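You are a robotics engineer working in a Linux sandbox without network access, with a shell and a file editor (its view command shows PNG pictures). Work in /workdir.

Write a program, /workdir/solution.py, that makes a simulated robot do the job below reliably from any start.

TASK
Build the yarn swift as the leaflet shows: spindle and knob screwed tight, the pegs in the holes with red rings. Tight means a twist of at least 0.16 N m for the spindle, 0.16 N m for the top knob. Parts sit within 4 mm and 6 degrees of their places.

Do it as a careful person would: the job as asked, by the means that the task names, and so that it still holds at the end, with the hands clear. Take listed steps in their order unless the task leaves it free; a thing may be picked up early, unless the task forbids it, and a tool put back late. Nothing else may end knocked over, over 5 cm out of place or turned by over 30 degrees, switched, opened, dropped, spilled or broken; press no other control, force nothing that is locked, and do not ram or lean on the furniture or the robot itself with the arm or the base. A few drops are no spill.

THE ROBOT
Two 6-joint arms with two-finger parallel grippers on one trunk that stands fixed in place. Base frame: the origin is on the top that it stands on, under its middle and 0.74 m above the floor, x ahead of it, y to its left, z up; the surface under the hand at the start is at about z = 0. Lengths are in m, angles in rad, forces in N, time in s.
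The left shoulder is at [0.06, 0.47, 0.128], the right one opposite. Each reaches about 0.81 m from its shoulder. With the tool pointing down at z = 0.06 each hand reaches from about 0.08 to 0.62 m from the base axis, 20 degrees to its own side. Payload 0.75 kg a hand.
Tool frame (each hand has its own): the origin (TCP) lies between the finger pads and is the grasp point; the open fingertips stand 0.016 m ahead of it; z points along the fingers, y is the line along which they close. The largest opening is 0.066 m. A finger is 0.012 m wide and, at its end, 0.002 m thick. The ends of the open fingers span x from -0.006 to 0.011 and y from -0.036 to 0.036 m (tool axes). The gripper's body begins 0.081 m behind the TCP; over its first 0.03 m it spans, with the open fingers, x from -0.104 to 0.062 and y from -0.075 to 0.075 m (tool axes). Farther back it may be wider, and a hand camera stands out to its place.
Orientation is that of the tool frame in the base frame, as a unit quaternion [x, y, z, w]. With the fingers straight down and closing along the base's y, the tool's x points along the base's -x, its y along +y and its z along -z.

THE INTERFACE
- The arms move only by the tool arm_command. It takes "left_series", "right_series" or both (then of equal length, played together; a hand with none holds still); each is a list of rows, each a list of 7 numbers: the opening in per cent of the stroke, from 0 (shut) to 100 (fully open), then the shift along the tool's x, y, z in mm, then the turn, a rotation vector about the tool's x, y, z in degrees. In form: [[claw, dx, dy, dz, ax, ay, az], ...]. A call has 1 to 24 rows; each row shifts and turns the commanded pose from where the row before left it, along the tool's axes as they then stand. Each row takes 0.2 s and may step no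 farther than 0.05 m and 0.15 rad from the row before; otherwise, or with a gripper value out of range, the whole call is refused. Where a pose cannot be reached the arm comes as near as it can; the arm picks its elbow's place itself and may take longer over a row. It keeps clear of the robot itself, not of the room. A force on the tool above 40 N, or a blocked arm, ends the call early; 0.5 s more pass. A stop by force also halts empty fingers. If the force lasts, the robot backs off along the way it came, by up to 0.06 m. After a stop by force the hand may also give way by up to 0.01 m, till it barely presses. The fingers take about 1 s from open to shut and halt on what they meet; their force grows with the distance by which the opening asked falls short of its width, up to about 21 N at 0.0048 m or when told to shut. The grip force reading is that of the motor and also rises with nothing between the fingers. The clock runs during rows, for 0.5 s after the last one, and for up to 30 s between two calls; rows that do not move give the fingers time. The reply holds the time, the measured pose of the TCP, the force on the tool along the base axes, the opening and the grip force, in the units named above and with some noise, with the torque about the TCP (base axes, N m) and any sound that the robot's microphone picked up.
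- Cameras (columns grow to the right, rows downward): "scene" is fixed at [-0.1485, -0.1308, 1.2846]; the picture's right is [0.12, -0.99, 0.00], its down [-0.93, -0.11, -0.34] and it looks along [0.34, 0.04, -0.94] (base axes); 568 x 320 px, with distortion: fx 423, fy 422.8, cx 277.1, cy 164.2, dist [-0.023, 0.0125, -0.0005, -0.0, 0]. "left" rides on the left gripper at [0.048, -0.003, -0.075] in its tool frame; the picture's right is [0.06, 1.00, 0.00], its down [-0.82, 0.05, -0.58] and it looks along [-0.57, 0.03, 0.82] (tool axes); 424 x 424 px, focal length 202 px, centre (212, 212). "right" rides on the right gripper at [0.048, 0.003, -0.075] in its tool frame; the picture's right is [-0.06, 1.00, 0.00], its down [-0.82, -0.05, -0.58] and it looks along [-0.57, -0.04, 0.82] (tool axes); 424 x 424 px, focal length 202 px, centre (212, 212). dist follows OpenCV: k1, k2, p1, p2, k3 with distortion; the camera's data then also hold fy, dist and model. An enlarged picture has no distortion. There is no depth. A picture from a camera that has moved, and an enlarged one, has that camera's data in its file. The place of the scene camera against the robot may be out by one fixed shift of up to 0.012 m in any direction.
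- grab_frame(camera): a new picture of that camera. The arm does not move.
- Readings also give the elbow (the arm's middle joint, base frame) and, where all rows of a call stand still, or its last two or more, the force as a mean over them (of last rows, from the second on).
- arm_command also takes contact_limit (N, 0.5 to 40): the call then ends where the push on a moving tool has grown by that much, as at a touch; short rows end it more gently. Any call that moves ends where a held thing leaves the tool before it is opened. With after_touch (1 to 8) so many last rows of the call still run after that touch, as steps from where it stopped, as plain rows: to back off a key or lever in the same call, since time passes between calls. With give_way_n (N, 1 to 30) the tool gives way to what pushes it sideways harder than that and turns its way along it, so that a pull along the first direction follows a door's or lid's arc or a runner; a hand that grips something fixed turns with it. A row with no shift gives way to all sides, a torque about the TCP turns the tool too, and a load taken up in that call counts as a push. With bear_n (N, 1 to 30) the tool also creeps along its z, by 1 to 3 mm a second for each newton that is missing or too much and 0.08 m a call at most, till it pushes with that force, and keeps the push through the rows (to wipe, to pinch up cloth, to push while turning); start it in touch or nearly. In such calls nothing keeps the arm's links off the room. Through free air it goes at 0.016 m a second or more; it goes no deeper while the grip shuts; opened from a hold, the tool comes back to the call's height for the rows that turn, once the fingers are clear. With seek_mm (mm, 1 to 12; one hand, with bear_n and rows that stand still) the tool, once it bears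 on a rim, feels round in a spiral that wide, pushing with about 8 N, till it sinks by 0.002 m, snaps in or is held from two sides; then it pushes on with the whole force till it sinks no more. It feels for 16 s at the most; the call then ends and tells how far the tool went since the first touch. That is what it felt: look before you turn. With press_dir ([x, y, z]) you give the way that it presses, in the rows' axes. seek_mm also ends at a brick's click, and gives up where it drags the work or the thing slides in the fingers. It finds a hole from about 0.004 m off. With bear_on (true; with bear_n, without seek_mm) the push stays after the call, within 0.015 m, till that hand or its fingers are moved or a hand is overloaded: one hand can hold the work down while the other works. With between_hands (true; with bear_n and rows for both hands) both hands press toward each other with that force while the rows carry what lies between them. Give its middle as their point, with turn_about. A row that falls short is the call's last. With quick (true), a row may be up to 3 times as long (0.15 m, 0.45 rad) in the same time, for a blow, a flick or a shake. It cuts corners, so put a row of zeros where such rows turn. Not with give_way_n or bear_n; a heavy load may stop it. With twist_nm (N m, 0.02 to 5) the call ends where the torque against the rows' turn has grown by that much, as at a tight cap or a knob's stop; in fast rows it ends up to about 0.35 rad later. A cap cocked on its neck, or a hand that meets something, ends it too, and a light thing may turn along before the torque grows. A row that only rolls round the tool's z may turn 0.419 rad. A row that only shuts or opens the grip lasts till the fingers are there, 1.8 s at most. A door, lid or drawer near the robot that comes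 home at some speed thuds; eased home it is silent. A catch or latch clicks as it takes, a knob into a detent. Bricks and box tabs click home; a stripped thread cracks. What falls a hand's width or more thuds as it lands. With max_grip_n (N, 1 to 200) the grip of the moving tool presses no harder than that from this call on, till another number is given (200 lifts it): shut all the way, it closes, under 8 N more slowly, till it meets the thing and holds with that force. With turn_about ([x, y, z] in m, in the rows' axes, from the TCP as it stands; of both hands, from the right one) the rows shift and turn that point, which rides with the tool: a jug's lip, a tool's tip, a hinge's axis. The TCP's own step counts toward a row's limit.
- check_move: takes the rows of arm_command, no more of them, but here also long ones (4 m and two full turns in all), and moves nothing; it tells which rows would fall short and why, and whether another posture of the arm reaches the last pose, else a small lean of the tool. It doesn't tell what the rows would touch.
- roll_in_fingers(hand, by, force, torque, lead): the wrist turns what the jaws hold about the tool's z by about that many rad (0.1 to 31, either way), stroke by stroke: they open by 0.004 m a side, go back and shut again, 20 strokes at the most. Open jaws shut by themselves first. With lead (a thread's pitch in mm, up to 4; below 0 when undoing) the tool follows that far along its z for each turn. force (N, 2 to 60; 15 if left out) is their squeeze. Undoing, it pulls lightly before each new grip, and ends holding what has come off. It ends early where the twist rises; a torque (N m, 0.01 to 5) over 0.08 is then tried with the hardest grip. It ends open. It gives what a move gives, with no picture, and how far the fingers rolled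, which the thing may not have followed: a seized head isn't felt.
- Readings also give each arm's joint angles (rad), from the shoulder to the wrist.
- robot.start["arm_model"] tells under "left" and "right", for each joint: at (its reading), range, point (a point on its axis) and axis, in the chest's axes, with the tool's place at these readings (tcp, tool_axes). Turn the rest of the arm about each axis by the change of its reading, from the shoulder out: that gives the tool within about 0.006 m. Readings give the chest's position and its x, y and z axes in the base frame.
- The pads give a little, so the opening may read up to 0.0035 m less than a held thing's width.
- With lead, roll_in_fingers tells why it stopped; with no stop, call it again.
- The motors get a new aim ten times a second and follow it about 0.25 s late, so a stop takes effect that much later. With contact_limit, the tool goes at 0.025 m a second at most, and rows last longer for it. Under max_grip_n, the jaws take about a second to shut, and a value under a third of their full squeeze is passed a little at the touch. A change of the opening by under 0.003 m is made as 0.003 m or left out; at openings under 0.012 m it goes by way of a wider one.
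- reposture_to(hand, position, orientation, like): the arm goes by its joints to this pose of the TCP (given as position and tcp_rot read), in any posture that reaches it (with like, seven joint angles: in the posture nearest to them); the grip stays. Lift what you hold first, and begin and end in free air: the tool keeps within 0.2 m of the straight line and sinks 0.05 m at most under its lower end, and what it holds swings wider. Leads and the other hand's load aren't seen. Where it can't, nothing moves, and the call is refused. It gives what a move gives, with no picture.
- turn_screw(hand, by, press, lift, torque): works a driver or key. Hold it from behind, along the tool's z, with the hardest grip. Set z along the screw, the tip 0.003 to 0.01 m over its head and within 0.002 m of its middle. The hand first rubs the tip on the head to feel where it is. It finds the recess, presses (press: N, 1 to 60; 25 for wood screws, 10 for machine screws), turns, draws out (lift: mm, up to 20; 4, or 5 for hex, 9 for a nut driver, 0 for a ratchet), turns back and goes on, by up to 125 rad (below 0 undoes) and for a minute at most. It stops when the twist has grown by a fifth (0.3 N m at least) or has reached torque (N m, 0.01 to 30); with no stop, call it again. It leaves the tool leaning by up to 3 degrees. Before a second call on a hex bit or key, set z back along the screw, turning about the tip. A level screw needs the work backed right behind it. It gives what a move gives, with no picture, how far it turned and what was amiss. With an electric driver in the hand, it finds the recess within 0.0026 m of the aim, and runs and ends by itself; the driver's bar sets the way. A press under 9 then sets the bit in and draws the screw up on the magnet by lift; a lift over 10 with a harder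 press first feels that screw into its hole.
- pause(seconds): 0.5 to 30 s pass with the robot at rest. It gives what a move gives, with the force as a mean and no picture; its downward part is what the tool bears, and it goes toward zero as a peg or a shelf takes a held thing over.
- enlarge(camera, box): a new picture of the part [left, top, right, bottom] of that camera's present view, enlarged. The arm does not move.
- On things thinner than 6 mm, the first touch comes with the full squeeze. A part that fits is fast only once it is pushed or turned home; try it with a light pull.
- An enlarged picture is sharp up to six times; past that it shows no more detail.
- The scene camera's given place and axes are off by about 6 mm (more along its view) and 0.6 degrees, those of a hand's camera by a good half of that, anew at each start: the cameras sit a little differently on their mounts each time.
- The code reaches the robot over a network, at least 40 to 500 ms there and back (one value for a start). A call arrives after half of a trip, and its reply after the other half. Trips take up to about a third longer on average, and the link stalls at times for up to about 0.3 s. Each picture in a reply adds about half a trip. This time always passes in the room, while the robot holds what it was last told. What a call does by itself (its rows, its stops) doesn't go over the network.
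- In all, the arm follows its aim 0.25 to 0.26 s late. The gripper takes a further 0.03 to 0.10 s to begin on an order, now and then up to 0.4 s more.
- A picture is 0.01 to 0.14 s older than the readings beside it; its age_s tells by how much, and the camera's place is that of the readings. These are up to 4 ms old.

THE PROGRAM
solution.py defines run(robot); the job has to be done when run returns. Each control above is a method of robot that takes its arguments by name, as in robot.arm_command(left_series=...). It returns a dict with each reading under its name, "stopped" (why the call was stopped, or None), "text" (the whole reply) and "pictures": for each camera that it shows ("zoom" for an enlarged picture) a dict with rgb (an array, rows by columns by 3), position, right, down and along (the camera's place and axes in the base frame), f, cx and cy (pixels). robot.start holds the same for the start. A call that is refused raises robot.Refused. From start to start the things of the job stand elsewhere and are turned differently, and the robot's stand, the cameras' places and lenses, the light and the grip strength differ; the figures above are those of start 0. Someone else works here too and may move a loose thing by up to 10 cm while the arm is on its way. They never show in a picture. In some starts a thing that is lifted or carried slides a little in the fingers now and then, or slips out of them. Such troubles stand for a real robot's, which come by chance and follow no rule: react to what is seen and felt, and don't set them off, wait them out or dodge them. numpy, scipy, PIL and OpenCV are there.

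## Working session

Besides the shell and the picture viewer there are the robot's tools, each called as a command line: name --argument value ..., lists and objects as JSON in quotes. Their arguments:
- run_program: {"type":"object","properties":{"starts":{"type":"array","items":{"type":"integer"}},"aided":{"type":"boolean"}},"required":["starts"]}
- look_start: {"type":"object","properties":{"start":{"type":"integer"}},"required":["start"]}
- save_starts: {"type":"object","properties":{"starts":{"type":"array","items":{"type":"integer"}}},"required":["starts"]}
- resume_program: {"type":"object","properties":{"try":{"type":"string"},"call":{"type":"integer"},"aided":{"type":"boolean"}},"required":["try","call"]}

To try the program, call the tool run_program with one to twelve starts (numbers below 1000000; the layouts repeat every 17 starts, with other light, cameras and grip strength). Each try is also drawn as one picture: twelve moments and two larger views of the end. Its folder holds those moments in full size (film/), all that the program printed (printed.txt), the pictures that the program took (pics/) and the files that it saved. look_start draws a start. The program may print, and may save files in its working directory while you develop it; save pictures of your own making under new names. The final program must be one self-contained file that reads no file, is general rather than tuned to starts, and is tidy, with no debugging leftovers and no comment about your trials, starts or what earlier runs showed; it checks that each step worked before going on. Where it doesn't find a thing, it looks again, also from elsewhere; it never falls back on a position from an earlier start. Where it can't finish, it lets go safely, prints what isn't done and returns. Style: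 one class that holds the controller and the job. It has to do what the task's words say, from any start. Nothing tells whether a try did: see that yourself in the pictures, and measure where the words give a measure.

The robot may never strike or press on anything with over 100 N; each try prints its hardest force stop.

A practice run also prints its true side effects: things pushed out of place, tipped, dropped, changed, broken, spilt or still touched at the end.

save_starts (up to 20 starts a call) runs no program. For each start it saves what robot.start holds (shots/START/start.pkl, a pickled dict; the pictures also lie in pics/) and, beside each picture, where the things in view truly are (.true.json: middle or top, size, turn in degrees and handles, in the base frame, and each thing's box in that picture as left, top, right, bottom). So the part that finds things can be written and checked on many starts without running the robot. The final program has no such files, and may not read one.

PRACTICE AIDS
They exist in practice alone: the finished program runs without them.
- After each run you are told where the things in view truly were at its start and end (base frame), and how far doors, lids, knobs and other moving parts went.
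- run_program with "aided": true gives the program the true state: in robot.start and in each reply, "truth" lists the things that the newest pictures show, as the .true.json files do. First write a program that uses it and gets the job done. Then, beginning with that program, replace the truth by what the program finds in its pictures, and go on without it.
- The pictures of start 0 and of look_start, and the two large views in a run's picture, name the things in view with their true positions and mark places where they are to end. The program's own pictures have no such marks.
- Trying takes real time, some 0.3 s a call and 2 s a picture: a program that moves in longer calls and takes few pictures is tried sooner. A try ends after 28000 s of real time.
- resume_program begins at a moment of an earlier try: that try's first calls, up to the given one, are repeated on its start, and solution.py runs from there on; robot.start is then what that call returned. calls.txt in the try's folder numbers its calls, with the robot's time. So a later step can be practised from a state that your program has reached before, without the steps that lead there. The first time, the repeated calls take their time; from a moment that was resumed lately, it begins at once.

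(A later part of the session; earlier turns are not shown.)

```bash
cd /workdir; cat src/d_*.py
```

```text
# ----------------------------------------------------------------- the job

class Trouble(Exception):
    """A step did not go as planned."""


# Tool poses for the survey: x, y, z in cm; yaw, pitch and roll in degrees.
SURVEY = {
    "right": [(25, -50, 25, -80, -5, 0), (33, -44, 24, -20, -10, 15), (22, -38, 24, 10, 15, 0),
              (22, -22, 24, 0, 10, -20), (36, -22, 22, -35, -10, 10), (38, -19, 19, -70, -35, -20),
              (35, -17, 20, -60, 50, -40), (28, -6, 19, -15, 20, 0), (37, -22, 20, 50, 50, 15),
              (33, -10, 21, 50, -10, -15), (35, -25, 24, 85, -10, 20), (35, -18, 22, 90, -45, 35),
              (39, -4, 25, 180, -50, 10), (27, -18, 24, 165, -5, 0), (34, -44, 25, 150, -15, -10)],
    "left": [(27, 33, 25, 55, -15, 0), (36, 26, 24, 0, -5, -15), (21, 25, 24, -25, 10, 0),
             (21, 10, 22, 0, 10, 20), (36, 13, 22, 20, -10, -10), (37, -6, 19, 60, -30, 30),
             (38, -7, 29, 20, 40, 30), (29, 1, 18, 0, 15, 0), (32, 5, 20, -50, -10, 15),
             (35, 22, 24, -80, 0, -20), (39, 4, 26, -130, 15, -35), (27, 12, 23, -150, -5, 0),
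             (28, 16, 23, -140, -15, -40), (34, 33, 25, -135, -10, 10)],
}
TABLE = np.array([[-0.02, -0.7], [0.7, 0.5]])
SURVEYS_AT_MOST = 6
ATTEMPTS = 8  # at each step
TRAVEL_ROOM = 18 * MM
OPENING = 16 * MM  # how much wider than a part the fingers are opened
# For picks in ever tighter places: that opening, the least room round the hand, and the fingers' leans in degrees.
LEEWAYS = [(OPENING, 3 * MM, (0,)), (9 * MM, 2 * MM, (0,)), (13 * MM, 2 * MM, (-12, 12)), (8 * MM, -MM, (0, -8, 8))]
STANDOFF = 60 * MM  # how far from a part the hand stops for a last look
HOVER = 40 * MM  # and how high over its place
# Where a part is sought in the fingers (mm along the tool's x and z, degrees about its y).
SLIPS = [(0, 0, 0), (3, 0, 0), (-3, 0, 0), (0, 4, 0), (0, -4, 0), (0, 0, 7), (0, 0, -7), (0, 8, 0), (0, 0, 15), (0, 0, -15)]
WIGGLES = [(0.8 * MM, 0), (1.5 * MM, 0), (3 * MM, 4), (4.5 * MM, 4), (6 * MM, 4)]  # radius and petals


def new_thing(name):
    return Record(name=name, shape=SHAPES[name], pose=None, in_tool=None, grip=None, rack=None, place=np.eye(4),
                  tight=False)


class SwiftBuilder:
    """The controller of both arms and the job that they do."""

    def __init__(self, robot):
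        self.robot = robot
        self.state = robot.start
        self.random = np.random.default_rng(0)
        self.offset = {hand: np.zeros(6) for hand in SIDES}  # true joint angles less their readings
        self.sag = {hand: np.zeros(6) for hand in SIDES}  # commands less the readings, friction aside
        self.command = {hand: self.reading(hand) for hand in SIDES}
        self.command_known = dict.fromkeys(SIDES, False)
        self.aim = {hand: self.joints(hand) for hand in SIDES}  # the joint angles last wanted
        self.lead = {hand: np.zeros(6) for hand in SIDES}  # what was added to them against friction
        self.claw = dict.fromkeys(SIDES, 100.0)
        self.told_mount = {hand: invert(self.reading(hand)) @ self.told_camera(robot.start["pictures"][hand])
                           for hand in SIDES}
        self.mount = dict(self.told_mount)
        self.lens = {hand: robot.start["pictures"][hand] for hand in SIDES}
        self.table = dict.fromkeys(SIDES)  # the table's colour in each camera
        self.bare = np.zeros(np.ceil((TABLE[1] - TABLE[0]) / CELL).astype(int))  # how often each spot was seen bare
        self.drags = {hand: [0.08] for hand in SIDES}  # torques read while a screw ran free
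        self.journey = None  # the hand that travelled last, and its goal
        self.mishaps = []  # the journeys that ended in trouble during this step
        self.holes = {}  # the places of the pegs, by arm and end
        self.surveys = 0
        self.finished = False
        self.held = dict.fromkeys(SIDES)
        self.foot = new_thing("foot")
        self.racks = [new_thing("rack") for _ in range(2)]
        self.parts = {name: new_thing(name) for name in ("pale arm", "dark arm", "spindle", "knob", "washer")}
        self.pegs = [new_thing("peg") for _ in range(4)]
        self.things = []  # those whose place is known
        self.swift = []  # those that are built in, in their order
        self.furniture = [block(np.eye(4), (-1, 1), (-1, 1), (0, 0.13)),
                          block(np.eye(4), (0.48, 1), (-1, 1), (0, 0.27))]

    def note(self, *words):
        pass

    # ---- readings

    def reading(self, hand):
        pose = shift(*self.state[f"{hand}_position"])
        pose[:3, :3] = Rotation.from_quat(self.state[f"{hand}_tcp_rot"]).as_matrix()
        return pose

    def joints(self, hand):
        return joints_for(hand, self.reading(hand)) + self.offset[hand]

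    def tool(self, hand):
        return forward(hand, self.joints(hand))

    def gap(self, hand):
        return self.state[f"{hand}_finger_gap"]

    def push(self, hand):
        return self.state[f"{hand}_force"][2]

    def torque(self, hand):
        return self.state[f"{hand}_ft_torque"][2]

    def balls(self, hand):
        return arm_balls(hand, self.joints(hand), self.gap(hand))[0]

    # ---- commands

    def update(self, reply):
        self.state = reply
        for hand, thing in self.held.items():
            if thing and self.gap(hand) < thing.grip.width / 2 - MM:
                self.held[hand] = None
                thing.pose = shift(*carry(thing.pose, thing.shape.middle)[:2], 0) @ turn("z", yaw_of(thing.pose)) \
                    @ RESTS[thing.name][0]
                raise Trouble(f"the {thing.name} slipped out of the {hand} hand")
            if thing:
                thing.pose = self.tool(hand) @ thing.in_tool

    def rows_for(self, hand, poses):
        steps = [step_of(invert(a) @ b) for a, b in zip([self.command[hand], *poses], poses)]
        return [[self.claw[hand], *np.round(np.r_[step[:3] / MM, step[3:] / DEG], 5).tolist()] for step in steps]

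    def play(self, hand, poses, **options):
        """Command the poses in turn. Returns why the arm stopped early, or None."""
        for first in range(0, len(poses), 24):
            batch = poses[first:first + 24]
            self.state = self.robot.arm_command(**{f"{hand}_series": self.rows_for(hand, batch)}, **options)
            stop = self.state["stopped"] or ("out of reach" if "out of reach" in self.state["text"] else None)
            self.command[hand] = batch[-1]
            if stop:
                self.note("stop", hand, stop[:150])
                self.command[hand], self.aim[hand] = self.reading(hand), self.joints(hand)
                self.command_known[hand] = "now the measured one" in stop
                row = re.search(r"row (\d+).*on the row's line", stop)
                if row:
                    end = batch[int(row.group(1)) - 1]
                    along = unit(batch[-1][:3, 3] - batch[max(int(row.group(1)) - 4, 0)][:3, 3])
                    behind = along * (along @ (self.command[hand] - end)[:3, 3])
                    self.command[hand] = shift(*behind) @ end
            self.update(self.state)
            if stop:
                return stop
        return None

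    def commands_for(self, hand, path):
        """Command poses for a path of true joint angles, in steps that a row allows."""
        poses, last = [], joints_for(hand, self.command[hand])
        for q in path:
            q = q - self.offset[hand] + self.sag[hand]
            step = step_of(invert(forward(hand, last)) @ forward(hand, q))
            count = 1 + int(max(np.linalg.norm(step[:3]) / 0.045, np.linalg.norm(step[3:]) / 0.14))
            poses += [forward(hand, between) for between in np.linspace(last, q, count + 1)[1:]]
            last = q
        return poses

    def follow(self, hand, path, **options):
        return self.play(hand, self.commands_for(hand, path), **options)

    def set_gap(self, hand, gap):
        claw = float(np.clip(100 * gap / FULL_GAP, 0, 100))
        if claw != self.claw[hand]:
            self.claw[hand] = claw
            self.play(hand, [self.command[hand]])

    def pin_command(self, hand):
        """After a stop the commanded pose is only roughly known: set it anew, in free air."""
        if not self.command_known[hand]:
            pose = self.command[hand]
            try:
                self.update(self.robot.reposture_to(
                    hand=hand, position=pose[:3, 3].tolist(), like=self.state[f"{hand}_joint angles"],
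                    orientation=Rotation.from_matrix(pose[:3, :3]).as_quat().tolist()))
            except self.robot.Refused:
                return
            self.command_known[hand] = True

    # ---- keeping clear

    def obstacles(self, without=()):
        things = [thing for thing in self.things if not any(thing is other for other in without)]
        return robot_blocks() + self.furniture + [item for thing in things for item in thing.shape.blocks(thing.pose)]

    def room_test(self, hand, gap=None, without=None, floor=0.02):
        """A function that gives the least distance from anything at given joint angles.

        With a gap it is for planning: the hand counts as empty, and the other arm as out of the way."""
        load = self.held[hand] if gap is None else None
        blocks = self.obstacles([load, without]) + [block(np.eye(4), (-1, 1), (-1, 1), (-1, floor))]
        other = self.balls(OTHER[hand]) if gap is None else None

        def room(q):
            balls, tool = arm_balls(hand, q, self.gap(hand) if gap is None else gap)
            least = np.inf
            if load:
                skin = np.c_[carry(tool @ load.in_tool, load.shape.skin), np.zeros(len(load.shape.skin))]
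                least = ball_distance(skin, balls[-9:])
                balls = np.vstack([balls, skin])
            if other is not None:
                least = min(least, ball_distance(balls, other))
            return min(least, (distances(blocks, balls[:, :3]) - balls[:, 3]).min())
        return room

    def within_range(self, hand, pose, spare=0.0):
        """The joint angles for pose, or None where the arm can't take it."""
        q = joints_for(hand, pose)
        low, high = joint_range(hand)
        read = q - self.offset[hand]
        return q if (read > low + spare).all() and (read < high - spare).all() else None

    def route(self, hand, goal, margin):
        """Joint angles to pass through so that the arm and its load keep this far from everything, or None."""
        start, room = self.joints(hand), self.room_test(hand)
        ends = [(q, room(q) - 3 * MM) for q in (start, goal)]
        low, high = joint_range(hand) + self.offset[hand]

        def free(a, b):
            count = 2 + int(np.abs((b - a) * (1, 1, 1, 0.6, 0.6, 0.4)).sum() / 0.04)
            for q in self.random.permutation(np.linspace(a, b, count)):
                if room(q) < min(margin, *(need + 1.5 * margin * np.abs(q - end).max() for end, need in ends)):
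                    return False
            return True

        def shifted(q, way):
            return np.clip(joints_for(hand, shift(*way) @ forward(hand, q)), low, high)

        if free(start, goal):
            return [goal]
        trees = [[[start]], [[goal]]]
        for attempt in range(300):
            near, far = trees[attempt % 2], trees[1 - attempt % 2]
            if attempt < 8:
                q = shifted(near[0][0], 0.04 * (1 + attempt // 2) * UP)
            elif attempt > 40 and attempt % 3 == 0:
                way = self.random.normal(size=3) * (0.06, 0.06, 0.01) if len(near) < 4 else self.random.uniform(0, 0.15) * UP
                q = shifted(near[self.random.integers(len(near))][-1], way)
            else:
                q = shifted(start + self.random.uniform() * (goal - start), self.random.uniform(0, 0.2) * UP)
                q = np.clip(q + self.random.normal(size=6) * (0.2, 0.1, 0.1, 0.2, 0.2, 0.6), low, high)
            nearest = [sorted(tree, key=lambda branch: np.abs(branch[-1] - q).sum())[:3] for tree in (near, far)]
            branch = next((branch + [q] for branch in nearest[0] if free(branch[-1], q)), None)
            if branch:
                near.append(branch)
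                rest = next((rest for rest in nearest[1] if free(rest[-1], q)), None)
                if rest:
                    path = (branch + rest[::-1])[::1 if attempt % 2 == 0 else -1]
                    for index in range(len(path) - 2, 0, -1):
                        if free(path[index - 1], path[index + 1]):
                            del path[index]
                    return path[1:]
        return None

    # ---- moving

    def travel(self, hand, goal):
        """Go to the joint angles goal through free air."""
        if goal is None or self.room_test(hand, floor=0)(goal) < MM:
            raise Trouble(f"the {hand} arm can't get to its goal")
        self.journey = hand, goal
        self.pin_command(hand)
        corners = self.route(hand, goal, TRAVEL_ROOM) or self.route(hand, goal, TRAVEL_ROOM / 3)
        if not corners:
            raise Trouble(f"no free way for the {hand} arm")
        corners, path = [self.joints(hand)] + corners, []
        for a, b in zip(corners, corners[1:]):
            probes = [forward(hand, q) for q in np.linspace(a, b, 9)]
            steps = np.array([step_of(invert(p) @ r) for p, r in zip(probes, probes[1:])])
            rows = 8 * max(np.linalg.norm(steps[:, :3], axis=1).max() / 0.035,
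                           np.linalg.norm(steps[:, 3:], axis=1).max() / 0.135)
            pace = np.r_[0.4, np.ones(int(np.ceil(max(rows - 1.2, 0)))), 0.6, 0.25]
            path += [a + (b - a) * share for share in np.cumsum(pace) / pace.sum()]
        stop = self.follow(hand, path)
        if stop:
            raise Trouble(f"the {hand} arm was stopped on its way: {stop}")
        moved = np.clip((corners[-1] - corners[-2]) / 0.02, -1, 1)
        self.sag[hand] += 0.7 * (goal - self.joints(hand) - FRICTION * moved)
        self.aim[hand], self.lead[hand] = self.joints(hand), FRICTION * moved

    def land(self, hand, pose, point=(0, 0, 0), away=UP, within=1.2 * MM):
        """Come to rest at pose, always from the same side, till the tool's point is within this of its line."""
        room = self.room_test(hand)
        for attempt in range(9):
            wanted = shift(*away * (6 * MM if attempt == 0 and within < MM else 0)) @ pose
            goal = joints_for(hand, wanted)
            back = joints_for(hand, shift(*0.012 * away) @ wanted) - goal
            backs = [np.sign(back + 1e-3 * SIDES[hand]) * np.maximum(np.abs(back), least) * (side, 1, 1, 1, 1, 1)
                     for least in (0.032, 0.02) for side in (1, -1)]
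            back = max(backs, key=lambda back: min(room(goal + back), 4 * MM))
            self.aim[hand], self.lead[hand] = goal, -FRICTION * np.sign(back)
            path = [goal + self.lead[hand] + back * share for share in (1, 1, 0.7, 0.45, 0.25, 0.1, 0, 0)]
            stop = self.follow(hand, path)
            if stop:
                raise Trouble(f"the {hand} arm was stopped near its goal: {stop}")
            miss = carry(self.tool(hand), point) - carry(pose, point)
            self.note("  land", miss / MM)
            if max(np.linalg.norm(np.cross(miss, away)), 0.4 * abs(miss @ away)) < within * (1 + 0.1 * attempt):
                return
            self.sag[hand] += max(0.9 / (1 + attempt), 0.3) * (goal - self.joints(hand))

    def trace(self, hand, poses, **options):
        """Pass through the tool poses, leading each joint against its friction."""
        path = []
        for pose in poses:
            q = joints_for(hand, pose)
            self.lead[hand] = np.clip(15 * (q - self.aim[hand]), -FRICTION, FRICTION)
            self.aim[hand] = q
            path.append(q + self.lead[hand])
        return self.follow(hand, path, **options)

    def slide(self, hand, way, step=6 * MM, **options):
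        """Shift the tool along a straight line, by this much in each row."""
        start, count = forward(hand, self.aim[hand]), int(np.ceil(np.linalg.norm(way) / step))
        return self.trace(hand, [shift(*way * (index + 1) / count) @ start for index in range(count)], **options)

    def relax(self, hand):
        """Stop pressing: command the place where the tool is."""
        self.aim[hand], self.lead[hand] = self.joints(hand), np.zeros(6)
        self.follow(hand, [self.aim[hand]])

    def park(self, hand):
        room = self.room_test(hand)
        goals = [joints_for(hand, pointing([x, 0.54 * SIDES[hand], 0.28], yaw * DEG)) for x in (0.27, 0.35) for yaw in (0, 90, -90)]
        if all(np.abs(goal - self.joints(hand)).max() > 0.1 for goal in goals):
            self.travel(hand, max(goals, key=lambda goal: min(room(goal), TRAVEL_ROOM)))

    # ---- looking

    @staticmethod
    def told_camera(shot):
        pose = shift(*shot["position"])
        pose[:3, :3] = Rotation.from_matrix(np.transpose([shot["right"], shot["down"], shot["along"]])).as_matrix()
        return pose

    def place_camera(self, picture):
        """Give the picture its true camera pose and that of the tool."""
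        read = joints_for(picture.hand, picture.told @ invert(self.told_mount[picture.hand]))
        picture.tool = forward(picture.hand, read + self.offset[picture.hand])
        picture.camera = picture.tool @ self.mount[picture.hand]

    def photograph(self, hand, point=None, radius=0.0):
        """A picture by this hand's camera, enlarged to the ball of radius round point if that is given."""
        whole = self.lens[hand]
        if point is None:
            shot = self.robot.grab_frame(camera=hand)["pictures"][hand]
        else:
            view = Record(camera=self.tool(hand) @ self.mount[hand], f=whole["f"], centre=(whole["cx"], whole["cy"]))
            place, depth = project(view, point)
            side = whole["rgb"].shape[0]
            half = int(np.clip(1.15 * whole["f"] * radius / max(depth, 0.02), side / 12 + 1, side / 2))
            left, top = np.clip(place - half, 0, side - 2 * half).astype(int).tolist()
            shot = self.robot.enlarge(camera=hand, box=[left, top, left + 2 * half, top + 2 * half])["pictures"]["zoom"]
        picture = Record(hand=hand, rgb=np.asarray(shot["rgb"]), f=shot["f"], told=self.told_camera(shot),
                         centre=np.array([shot["cx"], shot["cy"]]) - 0.5,
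                         robot=np.vstack([self.balls(side) for side in SIDES]), table=self.table[hand])
        picture.tone = np.log(cv2.GaussianBlur(picture.rgb.astype(np.float32), (0, 0), 0.7) + 25)
        self.place_camera(picture)
        return picture

    def survey(self):
        """Pictures of the whole table by the hands that are empty."""
        pictures = []
        self.surveys += 1
        for hand in SIDES:
            if self.held[hand]:
                continue
            self.park(OTHER[hand])
            self.set_gap(hand, FULL_GAP)
            for x, y, z, yaw, pitch, roll in SURVEY[hand]:
                pose = pointing(np.array([x, y, z]) / 100, yaw * DEG, pitch * DEG) @ turn("x", roll * DEG)
                q = self.within_range(hand, pose)
                if q is not None and self.room_test(hand)(q) > TRAVEL_ROOM:
                    self.travel(hand, q)
                    pictures.append(self.photograph(hand))
                    pictures[-1].mount = invert(self.reading(hand)) @ pictures[-1].told
        return pictures

    def calibrate(self, pictures):
        """Fit the joints' offsets and the cameras' mounts so that the pictures agree. Returns the points seen."""
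        for hand in SIDES:
            steps = [step_of(invert(self.told_mount[hand]) @ item.mount) for item in pictures if item.hand == hand]
            self.told_mount[hand] = self.told_mount[hand] @ nudge(np.mean(steps, 0))
        matches = match_pictures(pictures)
        spread = np.repeat([0.04, 0.004, 0.006], [6, 3, 3])

        def misses(values):
            for hand, own in zip(SIDES, values.reshape(2, -1) * spread):
                self.offset[hand], self.mount[hand] = own[:6], self.told_mount[hand] @ nudge(own[6:])
            for picture in pictures:
                self.place_camera(picture)
            return meet(np.array([picture.camera for picture in pictures]), matches)

        values = np.zeros(24)
        for scale in (50e-3, 25e-3, 12e-3, 6e-3, 3e-3, 2e-3, 2e-3, 2e-3):
            miss = misses(values)[3]
            slopes = np.array([(misses(values + 1e-4 * axis)[3] - miss) / 1e-4 for axis in np.eye(24)])
            weights = min(1, 300 / max(len(miss), 1)) / (scale**2 + miss**2)
            values -= np.linalg.solve(slopes * weights @ slopes.T + np.eye(24), slopes @ (weights * miss) + values)
        points, _, sine, miss = misses(values)
        good = np.abs(miss) < 3e-3
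        self.note("calibration", len(pictures), len(miss), good.sum(), (values.reshape(2, -1) * spread / MM).round(1))
        if good.sum() < 100:
            raise Trouble("the pictures show too little to calibrate the arms")
        return points[good & (sine > 0.25)]

    def go_to_view(self, hand, point, distance, without=(), unlike=(), slant=30 * DEG):
        """Bring the camera to where it sees point, from a direction unlike the given ones. Returns that direction."""
        now, room, options = self.joints(hand), self.room_test(hand), []
        aim = np.array([-np.sin(10 * DEG), 0, np.cos(10 * DEG)])
        for away, yaw, pitch in itertools.product((1, 0.8, 1.35, 1.8), range(0, 360, 15), (-45, -30, -10, 10, 25, 40, 55)):
            pose = pointing(point, yaw * DEG, pitch * DEG) @ shift(*-(self.mount[hand][:3, 3] + away * distance * aim))
            q = self.within_range(hand, pose, 0.03)
            sight = pose[:3, :3] @ aim
            if q is not None and all(sight @ other < np.cos(38 * DEG) for other in unlike):
                cost = 0.5 * np.abs(q - now).max() + 3 * abs(away - 1) + 3 * abs(np.arccos(-sight[2]) - slant)
                options.append((cost, q, sight, away * distance))
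        blocks, other = self.obstacles([*without, self.held[hand]]), self.balls(OTHER[hand])
        for _, q, sight, length in sorted(options, key=lambda option: option[0]):
            line = np.c_[point - np.outer(np.linspace(0.015, length, 30), sight), np.zeros(30)]
            if min(distances(blocks, line[:, :3]).min(), ball_distance(line, other)) > 4 * MM \
                    and room(q) > TRAVEL_ROOM + 5 * MM:
                self.travel(hand, q)
                return sight
        return None
```

```bash
cd /workdir; cat src/e_*.py src/f_*.py
```

```text
    # ---- finding things

    def blocks_of(self, without):
        return [item for thing in self.things if not any(thing is other for other in without)
                for item in thing.shape.blocks(thing.pose)]

    def count_votes(self, pictures, centre=None, radius=0.0):
        """The colour votes for the whole table or round centre; notes where the table is bare."""
        first, last = np.zeros(2, int), np.array(self.bare.shape)
        if centre is not None:
            first, last = (np.clip((centre[:2] + side * radius - TABLE[0]) / CELL, 0, last).astype(int) for side in (-1, 1))
        grid = vote(pictures, TABLE[0] + first * CELL, last - first)
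        self.bare[first[0]:last[0], first[1]:last[1]] += grid.votes[:, :, 0, COLOURS.index("table")]
        return grid

    def is_bare(self, points):
        cells = np.clip(np.rint((points[..., :2] - TABLE[0]) / CELL).astype(int), 0, np.array(self.bare.shape) - 1)
        return self.bare[cells[..., 0], cells[..., 1]] > 0.8

    def detect(self, thing, pictures, grid=None, guesses=(), least=FAIR):
        """Look for the thing at the guessed poses and where the votes suggest it. Sets its pose if it is there."""
        hiding, guesses = self.blocks_of([thing]) + robot_blocks(), list(guesses)
        if grid:
            guesses += candidates(grid, thing.name, hiding + self.furniture)[:16]
        if grid and self.swift and thing.shape.size < 0.06:
            guesses += [pose for pose in candidates(grid, thing.name, hiding, FOOT_TOP)
                        if np.linalg.norm(carry(pose, thing.shape.middle)[:2] - self.foot.pose[:2, 3]) < 0.075]
        pose, score = find(pictures, thing.name, guesses, hiding)
        self.note("detect", thing.name, round(score, 2), pose is not None and describe(thing.shape, pose))
        if score < least:
            return False
        thing.pose = upright_spin(thing.shape, pose)
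        if not self.known(thing):
            self.things.append(thing)
        return True

    def forget(self, thing):
        self.things = [other for other in self.things if other is not thing]

    def stock(self, rack, pictures):
        """Note the pegs that stand in the rack."""
        for peg in self.pegs:
            if peg.rack is rack:
                self.forget(peg)
                peg.rack = None
        for side in (-1, 1):
            peg = next((peg for peg in self.pegs if not self.known(peg)), None)
            if peg and self.detect(peg, pictures, guesses=[rack.pose @ shift(side * 50 * MM, 0, 8 * MM)], least=0.25):
                peg.rack = rack

    def known(self, thing):
        return any(thing is other for other in self.things)

    def take_stock(self, pictures):
        """Find in pictures of the whole table whatever is not known yet."""
        grid = self.count_votes(pictures)
        for thing in [self.foot, *self.racks, *self.parts.values(), *self.pegs]:
            if not self.known(thing) and self.detect(thing, pictures, grid) and thing.name == "rack":
                self.stock(thing, pictures)

    def lookers(self, point):
        """The hands in the order in which they should look at point: empty ones first, then the nearer one."""
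        return sorted(SIDES, key=lambda hand: (bool(self.held[hand]), np.linalg.norm(shoulder(hand) - point)))

    def views_of(self, point, distance, radii, count, without=()):
        """Pictures from several directions, enlarged to each of the radii (None: whole) round point."""
        sights, pictures = [], []
        for hand in self.lookers(point):
            if not sights:
                self.park(OTHER[hand])
                self.set_gap(hand, 0 if self.held[hand] else FULL_GAP)
                while len(sights) < count and (sight := self.go_to_view(hand, point, distance, without, sights)) is not None:
                    sights.append(sight)
                    pictures += [self.photograph(hand, point if radius else None, radius) for radius in radii]
        return pictures

    def close_ups(self, thing):
        point, size = carry(thing.pose, thing.shape.middle), thing.shape.size
        if thing is self.foot:
            point, size = point + 0.035 * UP, max(0.09, *(other.shape.size for other in self.swift))
        radii = [size + 0.015] + [0.05] * int(size > 0.1)
        return self.views_of(point, 0.16 + 0.3 * size, radii, 2, [thing, *self.swift])

    def look_round(self, thing, points):
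        """Look for the thing round the points."""
        pictures = [picture for point in points
                    for picture in self.views_of(point * (1, 1, 0) + 0.02 * UP, 0.24, [None], 4 // len(points), [thing])]
        return self.detect(thing, pictures, self.count_votes(pictures, np.mean(points, 0), 0.2 + thing.shape.size))

    def search(self, thing):
        """Find a thing that isn't where it was: round that place, all over the table, then under the loose arms."""
        self.note("search", thing.name)
        self.forget(thing)
        if thing.rack:
            rack, thing.rack = thing.rack, None
            self.measure(rack)
            raise Trouble("a peg is not where it was in its rack")
        if thing.pose is not None and self.look_round(thing, [carry(thing.pose, thing.shape.middle)]):
            return
        if self.surveys < SURVEYS_AT_MOST:
            self.take_stock(self.survey())
        for arm in (self.parts["dark arm"], self.parts["pale arm"]):
            if not self.known(thing) and thing.name == "washer" and self.known(arm):
                place = arm.pose
                self.set_aside(arm, [block(place, (-0.23, 0.23), (-0.04, 0.04), (-0.03, 0.03))])
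                self.look_round(thing, carry(place, [[-0.11, 0, 0], [0.11, 0, 0]]))
        if not self.known(thing):
            raise Trouble(f"the {thing.name} is nowhere to be seen")

    def measure(self, thing):
        """Measure from close by how the thing lies, searching for it if it has gone."""
        missed = []
        for _ in range(4):
            if not self.known(thing):
                self.search(thing)
            pictures, blocks = self.close_ups(thing), self.blocks_of([thing])
            guesses = other_rests(thing) + [fit(pictures, thing.shape, thing.pose, (0.02, 0.02, MM, 0.001, 0.001, 0.1), 12 * MM)[0]]
            if thing.name in ARMS:
                guesses = [how_arm_lies(pictures, thing.shape, guesses, blocks)]
            if self.detect(thing, pictures, guesses=guesses, least=CLOSE_UP_GRADES.get(thing.name, 0.45)):
                if thing.name == "washer":  # both faces are alike
                    thing.pose = min(thing.pose, turned_over(thing), key=lambda pose: min(
                        [grasp.cost for grasp in self.grasps(thing, pose)] + [99 - pose[2, 2]]))
                elif thing.name == "rack":
                    self.stock(thing, self.views_of(thing.pose[:3, 3] + 0.06 * UP, 0.22, [0.1], 2, [thing, *self.pegs]))
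                elif thing.shape.round and not thing.rack:
                    thing.pose = upright_spin(thing.shape, right_way_up(pictures, thing, blocks))
                return
            middle = carry(thing.pose, thing.shape.middle)
            if thing.shape.size < 0.06 and any(np.linalg.norm(middle - other) < 0.012 for other in missed):
                self.furniture += thing.shape.blocks(thing.pose)  # something else that only looks like it
            missed.append(middle)
            self.forget(thing)
        raise Trouble(f"the {thing.name} could not be measured")

    # ---- planning

    def posture_cost(self, hand, tool):
        """How awkward the tool pose is for the arm; infinite out of its range."""
        q = self.within_range(hand, tool, 0.01)
        if q is None:
            return np.inf
        low, high = joint_range(hand) + self.offset[hand]
        cramped = 0.4 * np.exp(-np.minimum(q - low, high - q) / 0.08).sum() + np.exp((low[2] - q[2]) / 0.15)
        shunned = sum(np.exp(-((q - goal)**2).sum() / 0.2) for side, goal in self.mishaps if side == hand)
        return cramped + shunned + 0.1 * abs(q[3]) + 0.03 * abs(q[5])

    def best_grasp(self, hand, thing, pose, grip, rise, screwing=False, leeway=LEEWAYS[0]):
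        """The best way for this hand to have this grip on the thing at pose and to lift it by rise, or None."""
        opening, margin, leans = leeway
        pads, gap, options = grip.tool @ shift(0, 0, 8 * MM), grip.width + opening, []
        hold = invert(thing.in_tool) if self.held[hand] is thing and grip is thing.grip else grip.tool
        for angle, lean in itertools.product(range(0, 360, 15 if thing.shape.round else 180), leans):
            spin = turn("z", angle * DEG) @ pads @ turn("x", lean * DEG) @ invert(pads)
            tool = pose @ spin @ hold
            cost = grip.cost + 0.5 * (1 + tool[2, 2]) + max(self.posture_cost(hand, shift(*up * UP) @ tool) for up in (0, rise))
            if screwing and cost < np.inf:
                cost += abs(joints_for(hand, tool)[5] + STROKE / 2)
            options.append((cost, spin, tool))
        floor = min(carry(pose, thing.shape.skin)[:, 2].min(), 5 * MM) - 6 * MM
        best, room = None, None
        for cost, spin, tool in sorted(options, key=lambda option: option[0]):
            if cost >= (best.cost if best else np.inf):
                break
            room = room or self.room_test(hand, gap, thing, floor)
            stations = [tool, shift(0, 0, rise) @ tool, tool @ shift(0, 0, -STANDOFF), tool @ shift(0, 0, -STANDOFF / 2)]
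            if screwing:
                stations += [tool @ turn("z", roll - joints_for(hand, tool)[5]) for roll in np.linspace(-1, 1, 7) * STROKE / 2]
            least = np.inf
            for station in stations:
                q = self.within_range(hand, station, 0.01) if least >= margin else None
                least = -1 if q is None else min(least, room(q))
            if least >= margin:
                tips = tool_balls(tool, gap)[:, :3]
                cost += 4 * MM / max(least, MM + least / 2) + 0.3 * (~self.is_bare(tips[tips[:, 2] < 13 * MM])).sum()
                if not best or cost < best.cost:
                    best = Record(cost=cost, hand=hand, grip=grip, spin=spin, gap=gap)
        return best

    def headroom(self, thing):
        """How far, up to 0.1 m, the thing can be lifted straight up."""
        skin, blocks = carry(thing.pose, thing.shape.skin), self.obstacles([thing])
        least = min(distances(blocks, skin).min() - 2 * MM, 10 * MM)
        return next((rise for rise in np.arange(10, 100, 5) * MM if distances(blocks, skin + (rise + 5 * MM) * UP).min() < least), 0.1)

    def grasps(self, thing, pose, leeway=LEEWAYS[0]):
        found = [self.best_grasp(hand, thing, pose, grip, 35 * MM, False, leeway) for hand in SIDES for grip in GRIPS[thing.name]]
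        return sorted(filter(None, found), key=lambda grasp: grasp.cost)

    def picks(self, thing):
        """The grasps that the thing can be taken with, or the one that it is held with."""
        if self.holder(thing):
            return [Record(cost=0.0, hand=self.holder(thing), grip=thing.grip)]
        return next(filter(None, (self.grasps(thing, thing.pose, leeway) for leeway in LEEWAYS)), [])

    def puts(self, thing, pose):
        """The grasps with which the thing can be built in at pose."""
        found = [self.best_grasp(hand, thing, pose, grip, SEATS[thing.name].depth + HOVER, thing.name in SCREWS)
                 for hand in SIDES for grip in GRIPS[thing.name] if grip.final]
        return sorted(filter(None, found), key=lambda grasp: grasp.cost)

    def meeting(self, thing, pick, put):
        """Where one hand can pass the thing to the other: the giver's joint angles and the taker's spin, or None."""
        def sweep(tool, width):
            return np.vstack([tool_balls(tool, width)] + [tool_balls(tool @ shift(0, 0, -back), width + OPENING)
                                                          for back in (0, 0.015, 0.03, 0.05)])

        giving = sweep(pick.grip.tool, pick.grip.width)
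        spins = [turn("z", spin * DEG) for spin in range(0, 360, 45 if thing.shape.round else 180)]
        spins = [(spin, ball_distance(giving, sweep(spin @ put.grip.tool, put.grip.width))) for spin in spins]
        spins = [(spin, room) for spin, room in spins if room > 2 * MM]
        random, options = np.random.default_rng(0), []
        for _ in range(1500 if spins else 0):
            *point, yaw, pitch, roll = random.uniform((0.22, -0.15, 0.17, -np.pi, 0, -np.pi), (0.4, 0.15, 0.27, np.pi, 1.6, np.pi))
            giver = pointing(point, yaw, pitch) @ turn("z", roll)
            cost = self.posture_cost(pick.hand, giver) + self.posture_cost(pick.hand, giver @ shift(0, 0, -STANDOFF))
            for spin, room in spins if cost < np.inf else ():
                taker = giver @ invert(pick.grip.tool) @ spin @ put.grip.tool
                more = self.posture_cost(put.hand, taker) + self.posture_cost(put.hand, taker @ shift(0, 0, -STANDOFF))
                options.append((cost + more + 4 * MM / room + giver[2, 2] + taker[2, 2] + 3 * point[2], giver, taker, spin))
        blocks = self.obstacles([thing])
        for cost, giver, taker, spin in sorted(options, key=lambda option: option[0])[:40]:
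            arms = [(hand, joints_for(hand, tool @ shift(0, 0, -back)))
                    for hand, tool in ((pick.hand, giver), (put.hand, taker)) for back in (0, STANDOFF)]
            first, second = (arm_balls(*arms[index], FULL_GAP)[0][-14:] for index in (0, 2))
            skin = carry(giver @ invert(pick.grip.tool), thing.shape.skin)
            if cost < np.inf and min(self.room_test(hand, FULL_GAP, thing)(q) for hand, q in arms) > 0.025 \
                    and min(ball_distance(first, second), distances(blocks, skin).min(), skin[:, 2].min() - 0.03) > 0.025:
                return Record(q=arms[0][1], spin=spin)
        return None

    def best_way(self, thing, picks, puts):
        """The best pair of a pick and a put, by one hand or with a handover, or None."""
        pairs = [(pick.cost + put.cost + 1.5 * (pick.hand != put.hand), pick, put) for pick in picks for put in puts
                 if pick.hand != put.hand and thing.name != "washer" or pick.hand == put.hand and pick.grip is put.grip]
        for index, (cost, pick, put) in enumerate(sorted(pairs, key=lambda pair: pair[0])):
            meeting = self.meeting(thing, pick, put) if pick.hand != put.hand and index < 30 else None
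            if meeting or pick.hand == put.hand:
                return Record(cost=cost, pick=pick, put=put, meeting=meeting)
        return None

    def free_spots(self, thing, keep_off):
        """Poses in which the thing could lie on the bare table, the nearest first."""
        shape = thing.shape
        rest = resting(thing.name, *{"spindle": (14.5, 90), "peg": (9, 88)}.get(thing.name, (shape.middle[2] / MM,)))
        skin = carry(rest, shape.skin)
        round_it = np.vstack([skin + [x, y, 0] for x in (-0.02, 0, 0.02) for y in (-0.02, 0, 0.02)])
        blocks, spots = self.obstacles([thing]) + list(keep_off), []
        yaws = range(0, 1 if thing.name in ("washer", "knob") else 180, 15)
        for x, y, yaw in itertools.product(np.arange(0.14, 0.5, 0.02), np.arange(-0.56, 0.44, 0.02), yaws):
            place = shift(x, y, 0) @ turn("z", yaw * DEG)
            if self.is_bare(place[:3, 3]) and self.is_bare(carry(place, round_it)).all():
                room = distances(blocks, carry(place, skin)).min()
                if room > 0.025:
                    far = np.linalg.norm(place[:2, 3] - thing.pose[:2, 3]) + np.linalg.norm(place[:2, 3] - self.foot.pose[:2, 3])
                    spots.append((far + 0.008 / room, place @ rest))
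        spots = sorted(spots, key=lambda spot: spot[0])
        while spots:
            yield spots[0][1]
            spots = [spot for spot in spots if np.linalg.norm(spot[1][:2] - spots[0][1][:2]) > 0.05]

    def cross_yaw(self):
        """The way to lay the pale arm so that both arms lie clear and every part can be brought to its place."""
        arms = [self.parts["pale arm"], self.parts["dark arm"]]
        blocks, options = self.obstacles([self.foot, *self.parts.values()]), []
        for yaw in np.arange(0, 180, 4) * DEG:
            seats = [shift(*self.foot.pose[:3, 3]) @ turn("z", yaw) @ SEATS[arm.name].place for arm in arms]
            skin = np.vstack([carry(seat, arms[0].shape.skin) for seat in seats])
            room = min(distances(blocks, skin + height * UP).min() for height in (0, 0.03, 0.06))
            if room > 6 * MM:
                options.append((0.03 / min(room, 0.06), yaw, seats))
        best = (np.inf, None)
        for cost, yaw, seats in sorted(options, key=lambda option: option[0])[:30]:
            with self.supposing(arms):
                for thing, seat in zip(arms, seats):
                    if cost < best[0]:
                        cost += self.effort(thing, seat)
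                        thing.pose = seat
                if cost < best[0] and self.known(self.parts["knob"]):
                    cost += 0.5 * min([pick.cost for pick in self.picks(self.parts["knob"])] + [40])
                for seat, side in itertools.product(seats, (-1, 1)):
                    hole = seat @ shift(side * 0.15, 0, 0) @ SEATS["peg"].place
                    if cost < best[0]:
                        cost += 0.5 * min([put.cost for put in self.puts(self.pegs[0], hole)] + [40])
            best = min(best, (cost, yaw), key=lambda item: item[0])
        self.note("cross", best)
        if best[1] is None:
            raise Trouble("the arms have no room on the foot")
        return best[1]

    @contextlib.contextmanager
    def supposing(self, things):
        """Within this, the things' poses may be changed on trial."""
        poses = [thing.pose for thing in things]
        try:
            yield
        finally:
            for thing, pose in zip(things, poses):
                thing.pose = pose

    def effort(self, thing, pose):
        """Roughly how hard it is to bring the thing to pose."""
        picks, puts = self.picks(thing) if self.known(thing) else [], self.puts(thing, pose)
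        costs = [pick.cost + put.cost + 2.5 * (pick.hand != put.hand or pick.grip is not put.grip)
                 for pick in picks for put in puts]
        return min(costs + [put.cost + 20 for put in puts] + [100]) + 4 * (bool(picks) and self.headroom(thing) < 0.1)

    def can_screw(self, foot, margin):
        """Whether the screws can be turned with the foot at this pose, and anywhere within margin of it."""
        return all(any(all(self.best_grasp(hand, self.parts[name], shift(x, y, 0) @ foot @ SEATS[name].place, GRIPS[name][0],
                                           10 * MM + HOVER, True) for x, y in margin * np.array([(-1, 0), (1, 0), (0, -1), (0, 1)]))
                       for hand in SIDES) for name in SCREWS if not self.parts[name].tight)

    def best_shove(self):
        """How to push the foot a short way to where its screws can be turned: the hand, its pose and the way."""
        blocks, centre = self.obstacles(self.swift), self.foot.pose[:3, 3]
        skin = np.vstack([carry(thing.pose, thing.shape.skin) for thing in self.swift]
                         + [ring_points(centre + 0.015 * UP, 0.075, 36)[0]])
        for length, angle in itertools.product((0.02, 0.03, 0.04, 0.06, 0.08, 0.11), np.arange(0, 360, 15) * DEG):
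            ahead = np.array([np.cos(angle), np.sin(angle), 0])
            if distances(blocks, skin + length * ahead).min() < 5 * MM \
                    or not self.can_screw(shift(*length * ahead) @ self.foot.pose, 8 * MM):
                continue
            for pitch, hand, side, behind in itertools.product((0, -20, 20, -35, 35), SIDES, (0, np.pi), (0.08, 0.09, 0.1)):
                tool = pointing(centre - behind * ahead + 0.014 * UP, angle + side, pitch * DEG) @ shift(*-FINGERTIP)
                room, beside = self.room_test(hand, FULL_GAP, None, 0), self.room_test(hand, FULL_GAP, self.foot, 0)
                qs = [self.within_range(hand, pose, 0.01) for pose in (
                    tool, tool @ shift(0, 0, -STANDOFF), shift(*(length + 0.015) * ahead) @ tool)]
                if all(q is not None for q in qs) and min(room(qs[0]), room(qs[1]), beside(qs[2])) > 4 * MM:
                    balls = tool_balls(tool, FULL_GAP)
                    gap = (distances(self.foot.shape.blocks(self.foot.pose), balls[:, :3]) - balls[:, 3]).min()
                    return hand, tool, (length + gap + 4 * MM) * ahead
        raise Trouble("the foot stands where the screws can't be turned")
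```

```bash
cd /workdir; cat src/g_*.py src/i_*.py; cat dev/harness.py
```

```text
    # ---- handling

    def last_look(self, hand, thing):
        """The thing's pose as this hand's camera sees it now."""
        picture = self.photograph(hand, carry(thing.pose, thing.shape.middle), min(thing.shape.size, 0.06) + 0.012)
        pose, score = grade([picture], thing.shape, thing.pose, self.blocks_of([thing]), 3)
        self.note("last look", thing.name, round(score, 2), step_of(invert(thing.pose) @ pose) / ([MM] * 3 + [DEG] * 3))
        if score < DIM:
            raise Trouble(f"the {thing.name} is no longer where it was")
        return pose

    def reach_in(self, hand, tool):
        """Bring the open fingers to the pose tool, along its z axis."""
        self.land(hand, tool @ shift(0, 0, -34 * MM), FINGERTIP, -tool[:3, 2])
        self.advance(hand, tool)

    def advance(self, hand, tool):
        ahead = tool[:3, 2]
        for _ in range(3):
            short = (tool - self.tool(hand))[:3, 3] @ ahead
            if abs(short) < 1.3 * MM or self.slide(hand, short * ahead, contact_limit=12):
                break
        self.note("reached", (invert(tool) @ self.tool(hand))[:3, 3] / MM)
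        if (tool - self.tool(hand))[:3, 3] @ ahead > 4 * MM:
            raise Trouble(f"the {hand} fingers met something")

    def close_on(self, hand, thing, pose, grip):
        """Shut the fingers on the thing at pose and check that they have it."""
        gap = self.gap(hand)
        self.set_gap(hand, 0)
        self.note("gap", thing.name, self.gap(hand) / MM)
        if not -4 * MM < self.gap(hand) - grip.width < 2.5 * MM:
            self.set_gap(hand, gap)
            raise Trouble(f"the {hand} fingers missed the {thing.name}")
        miss = (invert(self.tool(hand)) @ pose @ grip.tool)[:3, 3]
        self.held = {side: None if other is thing else other for side, other in self.held.items()}
        self.held[hand] = thing
        thing.grip, thing.in_tool, thing.rack = grip, shift(miss[0], 0, miss[2]) @ invert(grip.tool), None
        self.update(self.state)

    def grasp(self, thing, plan, spin):
        hand, grip = plan.hand, plan.grip
        self.set_gap(hand, plan.gap)
        self.travel(hand, joints_for(hand, thing.pose @ spin @ grip.tool @ shift(0, 0, -STANDOFF)))
        pose = self.last_look(hand, thing) @ spin
        self.reach_in(hand, pose @ grip.tool)
        self.close_on(hand, thing, pose, grip)

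    def back_off(self, hand, gap):
        """Open the fingers and draw them back."""
        self.relax(hand)
        self.held[hand] = None
        self.set_gap(hand, gap)
        self.slide(hand, -STANDOFF * self.tool(hand)[:3, 2], 10 * MM)

    def inspect(self, hand):
        """Measure how the thing lies in the fingers."""
        thing = self.held[hand]
        picture = self.photograph(hand, carry(thing.pose, thing.shape.middle), min(thing.shape.size, 0.05) + 0.01)
        frame = picture.tool @ shift(0, 0, 8 * MM)
        spread = (4 * MM, MM, 4 * MM, 0.06 if thing.name == "peg" else 0.01, 0.08, 0.01)
        best, quality = None, 0.0
        for x, z, pitch in SLIPS:
            guess = frame @ shift(x * MM, 0, z * MM) @ turn("y", pitch * DEG) @ invert(frame) @ picture.tool @ thing.in_tool
            pose, score = fit([picture], thing.shape, guess, spread, frame=frame)
            if score > quality + 0.03:
                best, quality = pose, score
            if quality > PLAIN:
                break
        if quality < DIM:
            raise Trouble(f"the {thing.name} can't be made out in the fingers")
        self.note("in hand", thing.name, round(quality, 2),
                  step_of(invert(picture.tool) @ best @ thing.grip.tool) / ([MM] * 3 + [DEG] * 3))
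        thing.in_tool = invert(picture.tool) @ best
        self.update(self.state)

    def pick_up(self, thing, pick):
        self.park(OTHER[pick.hand])
        rise = min(self.headroom(thing), 35 * MM)
        self.grasp(thing, pick, pick.spin)
        self.slide(pick.hand, rise * UP)
        self.inspect(pick.hand)

    def hand_over(self, thing, way):
        giver, taker = way.pick.hand, way.put.hand
        self.travel(giver, way.meeting.q)
        self.grasp(thing, way.put, way.meeting.spin)
        self.back_off(giver, way.pick.grip.width + OPENING)
        self.park(giver)
        self.inspect(taker)

    def carry_along(self, thing, way):
        """Get the thing into the hand that is to put it down."""
        if not self.holder(thing):
            self.pick_up(thing, way.pick)
        if way.meeting:
            self.hand_over(thing, way)

    def holder(self, thing):
        return next((hand for hand in SIDES if self.held[hand] is thing), None)

    def lower(self, hand, level, press=4 * MM):
        """Lower the held thing till it bears on something. Returns how far its origin then is above level."""
        while True:
            high = self.held[hand].pose[2, 3] - level
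            lag = (self.tool(hand) - forward(hand, self.aim[hand]))[2, 3]
            bears = lag > press and self.push(hand) > 4 or lag > 0 and self.push(hand) > 14 or lag > 16 * MM
            if bears or high < -8 * MM or self.slide(hand, -max(press + 2 * MM - lag, 2.9 * MM) * UP, 3 * MM):
                return high

    def put_down(self, hand, pose):
        thing = self.held[hand]
        tool = pose @ invert(thing.in_tool)
        self.travel(hand, joints_for(hand, shift(0, 0, 30 * MM) @ tool))
        self.trace(hand, [shift(0, 0, height * MM) @ tool for height in (24, 18, 12, 8)])
        self.lower(hand, pose[2, 3], 2.5 * MM)
        self.back_off(hand, thing.grip.width + OPENING)

    def recover(self):
        """Bring both hands into free air after a step that went wrong."""
        for hand in sorted(SIDES, key=lambda hand: bool(self.held[hand])):
            thing, room = self.held[hand], self.room_test(hand)
            if thing and not self.built(thing):
                for _ in range(4):
                    now, above = (room(joints_for(hand, shift(*up * UP) @ self.tool(hand))) for up in (0, 20 * MM))
                    if now < 14 * MM and above > now - 3 * MM:
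                        self.relax(hand)
                        self.slide(hand, 20 * MM * UP)
            elif room(self.joints(hand)) < 12 * MM:
                self.back_off(hand, max(self.gap(hand) + OPENING * bool(thing), self.claw[hand] / 100 * FULL_GAP))

    def build(self):
        """Take the steps in turn, each again if it goes wrong. Returns those that are not done."""
        failures = []
        while steps := self.steps_left():
            words, method, arguments = steps[0]
            if failures.count(words) >= ATTEMPTS:
                break
            try:
                if self.swift:
                    self.locate_swift()
                method(*arguments)
                self.mishaps = []
            except Exception as trouble:
                print(f"While {words}: {trouble}")
                self.note("TROUBLE", trouble)
                failures.append(words)
                self.mishaps += [self.journey] if self.journey else []
                with contextlib.suppress(Trouble, self.robot.Refused):
                    self.recover()
        return [words for words, _, _ in steps]

    def let_go(self):
        """Put down what the hands still hold and take them away."""
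        for hand in SIDES:
            with contextlib.suppress(Trouble, self.robot.Refused):
                if self.held[hand] and not self.built(self.held[hand]):
                    self.relay(self.held[hand], self.picks(self.held[hand]))
        for hand in SIDES:
            with contextlib.suppress(Trouble, self.robot.Refused):
                if self.held[hand]:
                    self.lower(hand, 0.0)
                    self.back_off(hand, FULL_GAP)
                self.park(hand)


def run(robot):
    builder = SwiftBuilder(robot)
    left = builder.build()
    if left:
        builder.let_go()
    print("Not done: " + "; ".join(left) if left else "The swift is built.")
from truth import *
import pickle,time,traceback,shutil,json
class Wrap:
    """counts calls, logs the replies without pictures"""
    def __init__(s,robot,start,n): s.r=robot; s.start=start; s.Refused=robot.Refused; s.n=n; s.f=open('replies.txt','w',1)
    def __getattr__(s,name):
        def f(**k):
            r=getattr(s.r,name)(**k); s.n+=1
            x=[l for l in r['text'].split('\n') if not l.startswith(('left_','right_','chest','t:')) and 'allow' not in l]
            h=[q for q in SIDES if q+'_series' in k]
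            print(s.n,name,r.get('t'),*[(q,r[q+'_position'],r[q+'_force'],r[q+'_ft_torque'],r[q+'_finger_gap']) for q in h],x,file=s.f)
            if 'truth' in r and r['pictures']: s.truth=r['truth']
            return r
        return f
def run(robot):
    cfg=json.load(open('/workdir/dev/cfg.json')); cfg.update(cfg.get(str(start_no()),{})); shutil.copy('/workdir/dev/swift.py','swift_used.py')
    out=open('out.txt','w',1); np.set_printoptions(precision=2,suppress=True,linewidth=200)
    if robot.start['t']>0:
        cks=[pickle.load(open(f,'rb')) for f in sorted(glob.glob(f'/workdir/runs/*_start{start_no()}/ck*.pkl'))]
        ck=min(cks[::-1],key=lambda c:abs(c['t']-robot.start['t']))
        w=Wrap(robot,pickle.load(open('/workdir/shots/0/start.pkl','rb')),ck['n']); b=SwiftBuilder(w); restore(b,ck['s']); b.bare=np.pad(b.bare,((0,180-len(b.bare)),(0,0))); b.state=robot.start
        print('resumed',ck['n'],ck['t'],robot.start['t'],file=out)
    else: w=Wrap(robot,robot.start,0); b=SwiftBuilder(w)
    troubles=[0]
    def note(*x):
        print('%d %.0f'%(w.n,b.state['t']),*x,file=out); troubles[0]+=x[0]=='TROUBLE'
        if x[0]=='TROUBLE' and not isinstance(x[1],Trouble): print('%d EXC'%w.n,''.join(traceback.format_exception(x[1]))[-900:].replace('\n','\n%d '%w.n),file=out)
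    b.note=note
    os.makedirs('p',exist_ok=True); photo=b.photograph
    def photograph(*a,**k):
        p=photo(*a,**k)
        if b.swift:
            d={k:v for k,v in vars(p).items() if k!='tone'}; d['rgb']=cv2.imencode('.png',p.rgb,[cv2.IMWRITE_PNG_COMPRESSION,1])[1]
            d['things']=[(t.name,t.pose) for t in b.things]; pickle.dump(d,open(f'p/{w.n}.pkl','wb'))
        return p
    b.photograph=photograph
    regrip=b.regrip
    def regrip2(hand,grip):
        t=b.held[hand]; p=b.photograph(hand,carry(t.pose,t.shape.middle),0.04); T=p.tool@t.in_tool
        q,s=max((fit([p],t.shape,T,(5*MM,1*MM,3*MM,.05,.05,1e-4),r,frame=p.tool) for r in (3*MM,7*MM)),key=lambda x:x[1])
        b.note('   end',round(s,2),carry(invert(p.tool)@T,t.shape.middle)/MM,carry(invert(p.tool)@q,t.shape.middle)/MM,round(tilt_of(q)/DEG,1))
        regrip(hand,grip)
    if cfg.get('ends'): b.regrip=regrip2
    if cfg.get('drop'):
        rng=np.random.default_rng(start_no()+cfg.get('seed',0)); dropped=[]; play=b.play; travel=b.travel; armed=[0]
        def travel2(hand,goal):
            t=b.held[hand]; armed[0]=t and t.name in cfg['drop'] and not any(t is u for u in dropped) and sum(u.name=='peg' for u in dropped)<2 and rng.uniform()<0.7
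            try: travel(hand,goal)
            finally: armed[0]=0
        def play2(hand,poses,**o):
            if not armed[0] or len(poses)<3: return play(hand,poses,**o)
            armed[0]=0; t=b.held[hand]; dropped.append(t); play(hand,poses[:rng.integers(1,len(poses)+1)])
            b.note('DROP',t.name,describe(t.shape,t.pose)); troubles[0]-=1; b.set_gap(hand,t.grip.width+0.012); b.set_gap(hand,0)
        b.travel=travel2; b.play=play2
    steps=b.steps_left; count=[0]; t0=time.time(); c0=time.process_time()
    def steps_left():
        s=steps(); pickle.dump(dict(n=w.n,t=b.state['t'],s=snapshot(b),state={k:v for k,v in b.state.items() if k!='pictures'}),open(f'ck{w.n}.pkl','wb'))
        b.note('=====',s[0][0] if s else 'done','real %.0f cpu %.0f'%(time.time()-t0,time.process_time()-c0)); count[0]+=1
        if count[0]>cfg.get('steps',99) or troubles[0]>cfg.get('troubles',99) or time.time()-t0>cfg.get('real',1e9) or s and cfg.get('until') and cfg['until'] in s[0][0]: raise KeyboardInterrupt
        return s
    b.steps_left=steps_left
    try:
        if cfg.get('script'): exec(open(cfg['script']).read(),{**globals(),'b':b,'w':w})
        elif cfg.get('recover'):
            if b.build(): b.let_go()
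        else:
            while (s:=b.steps_left()): s[0][1](*s[0][2])
    except KeyboardInterrupt: pass
    except Exception as e:
        b.note('EXC',traceback.format_exc()[-900:]); print(w.n,repr(e))
```

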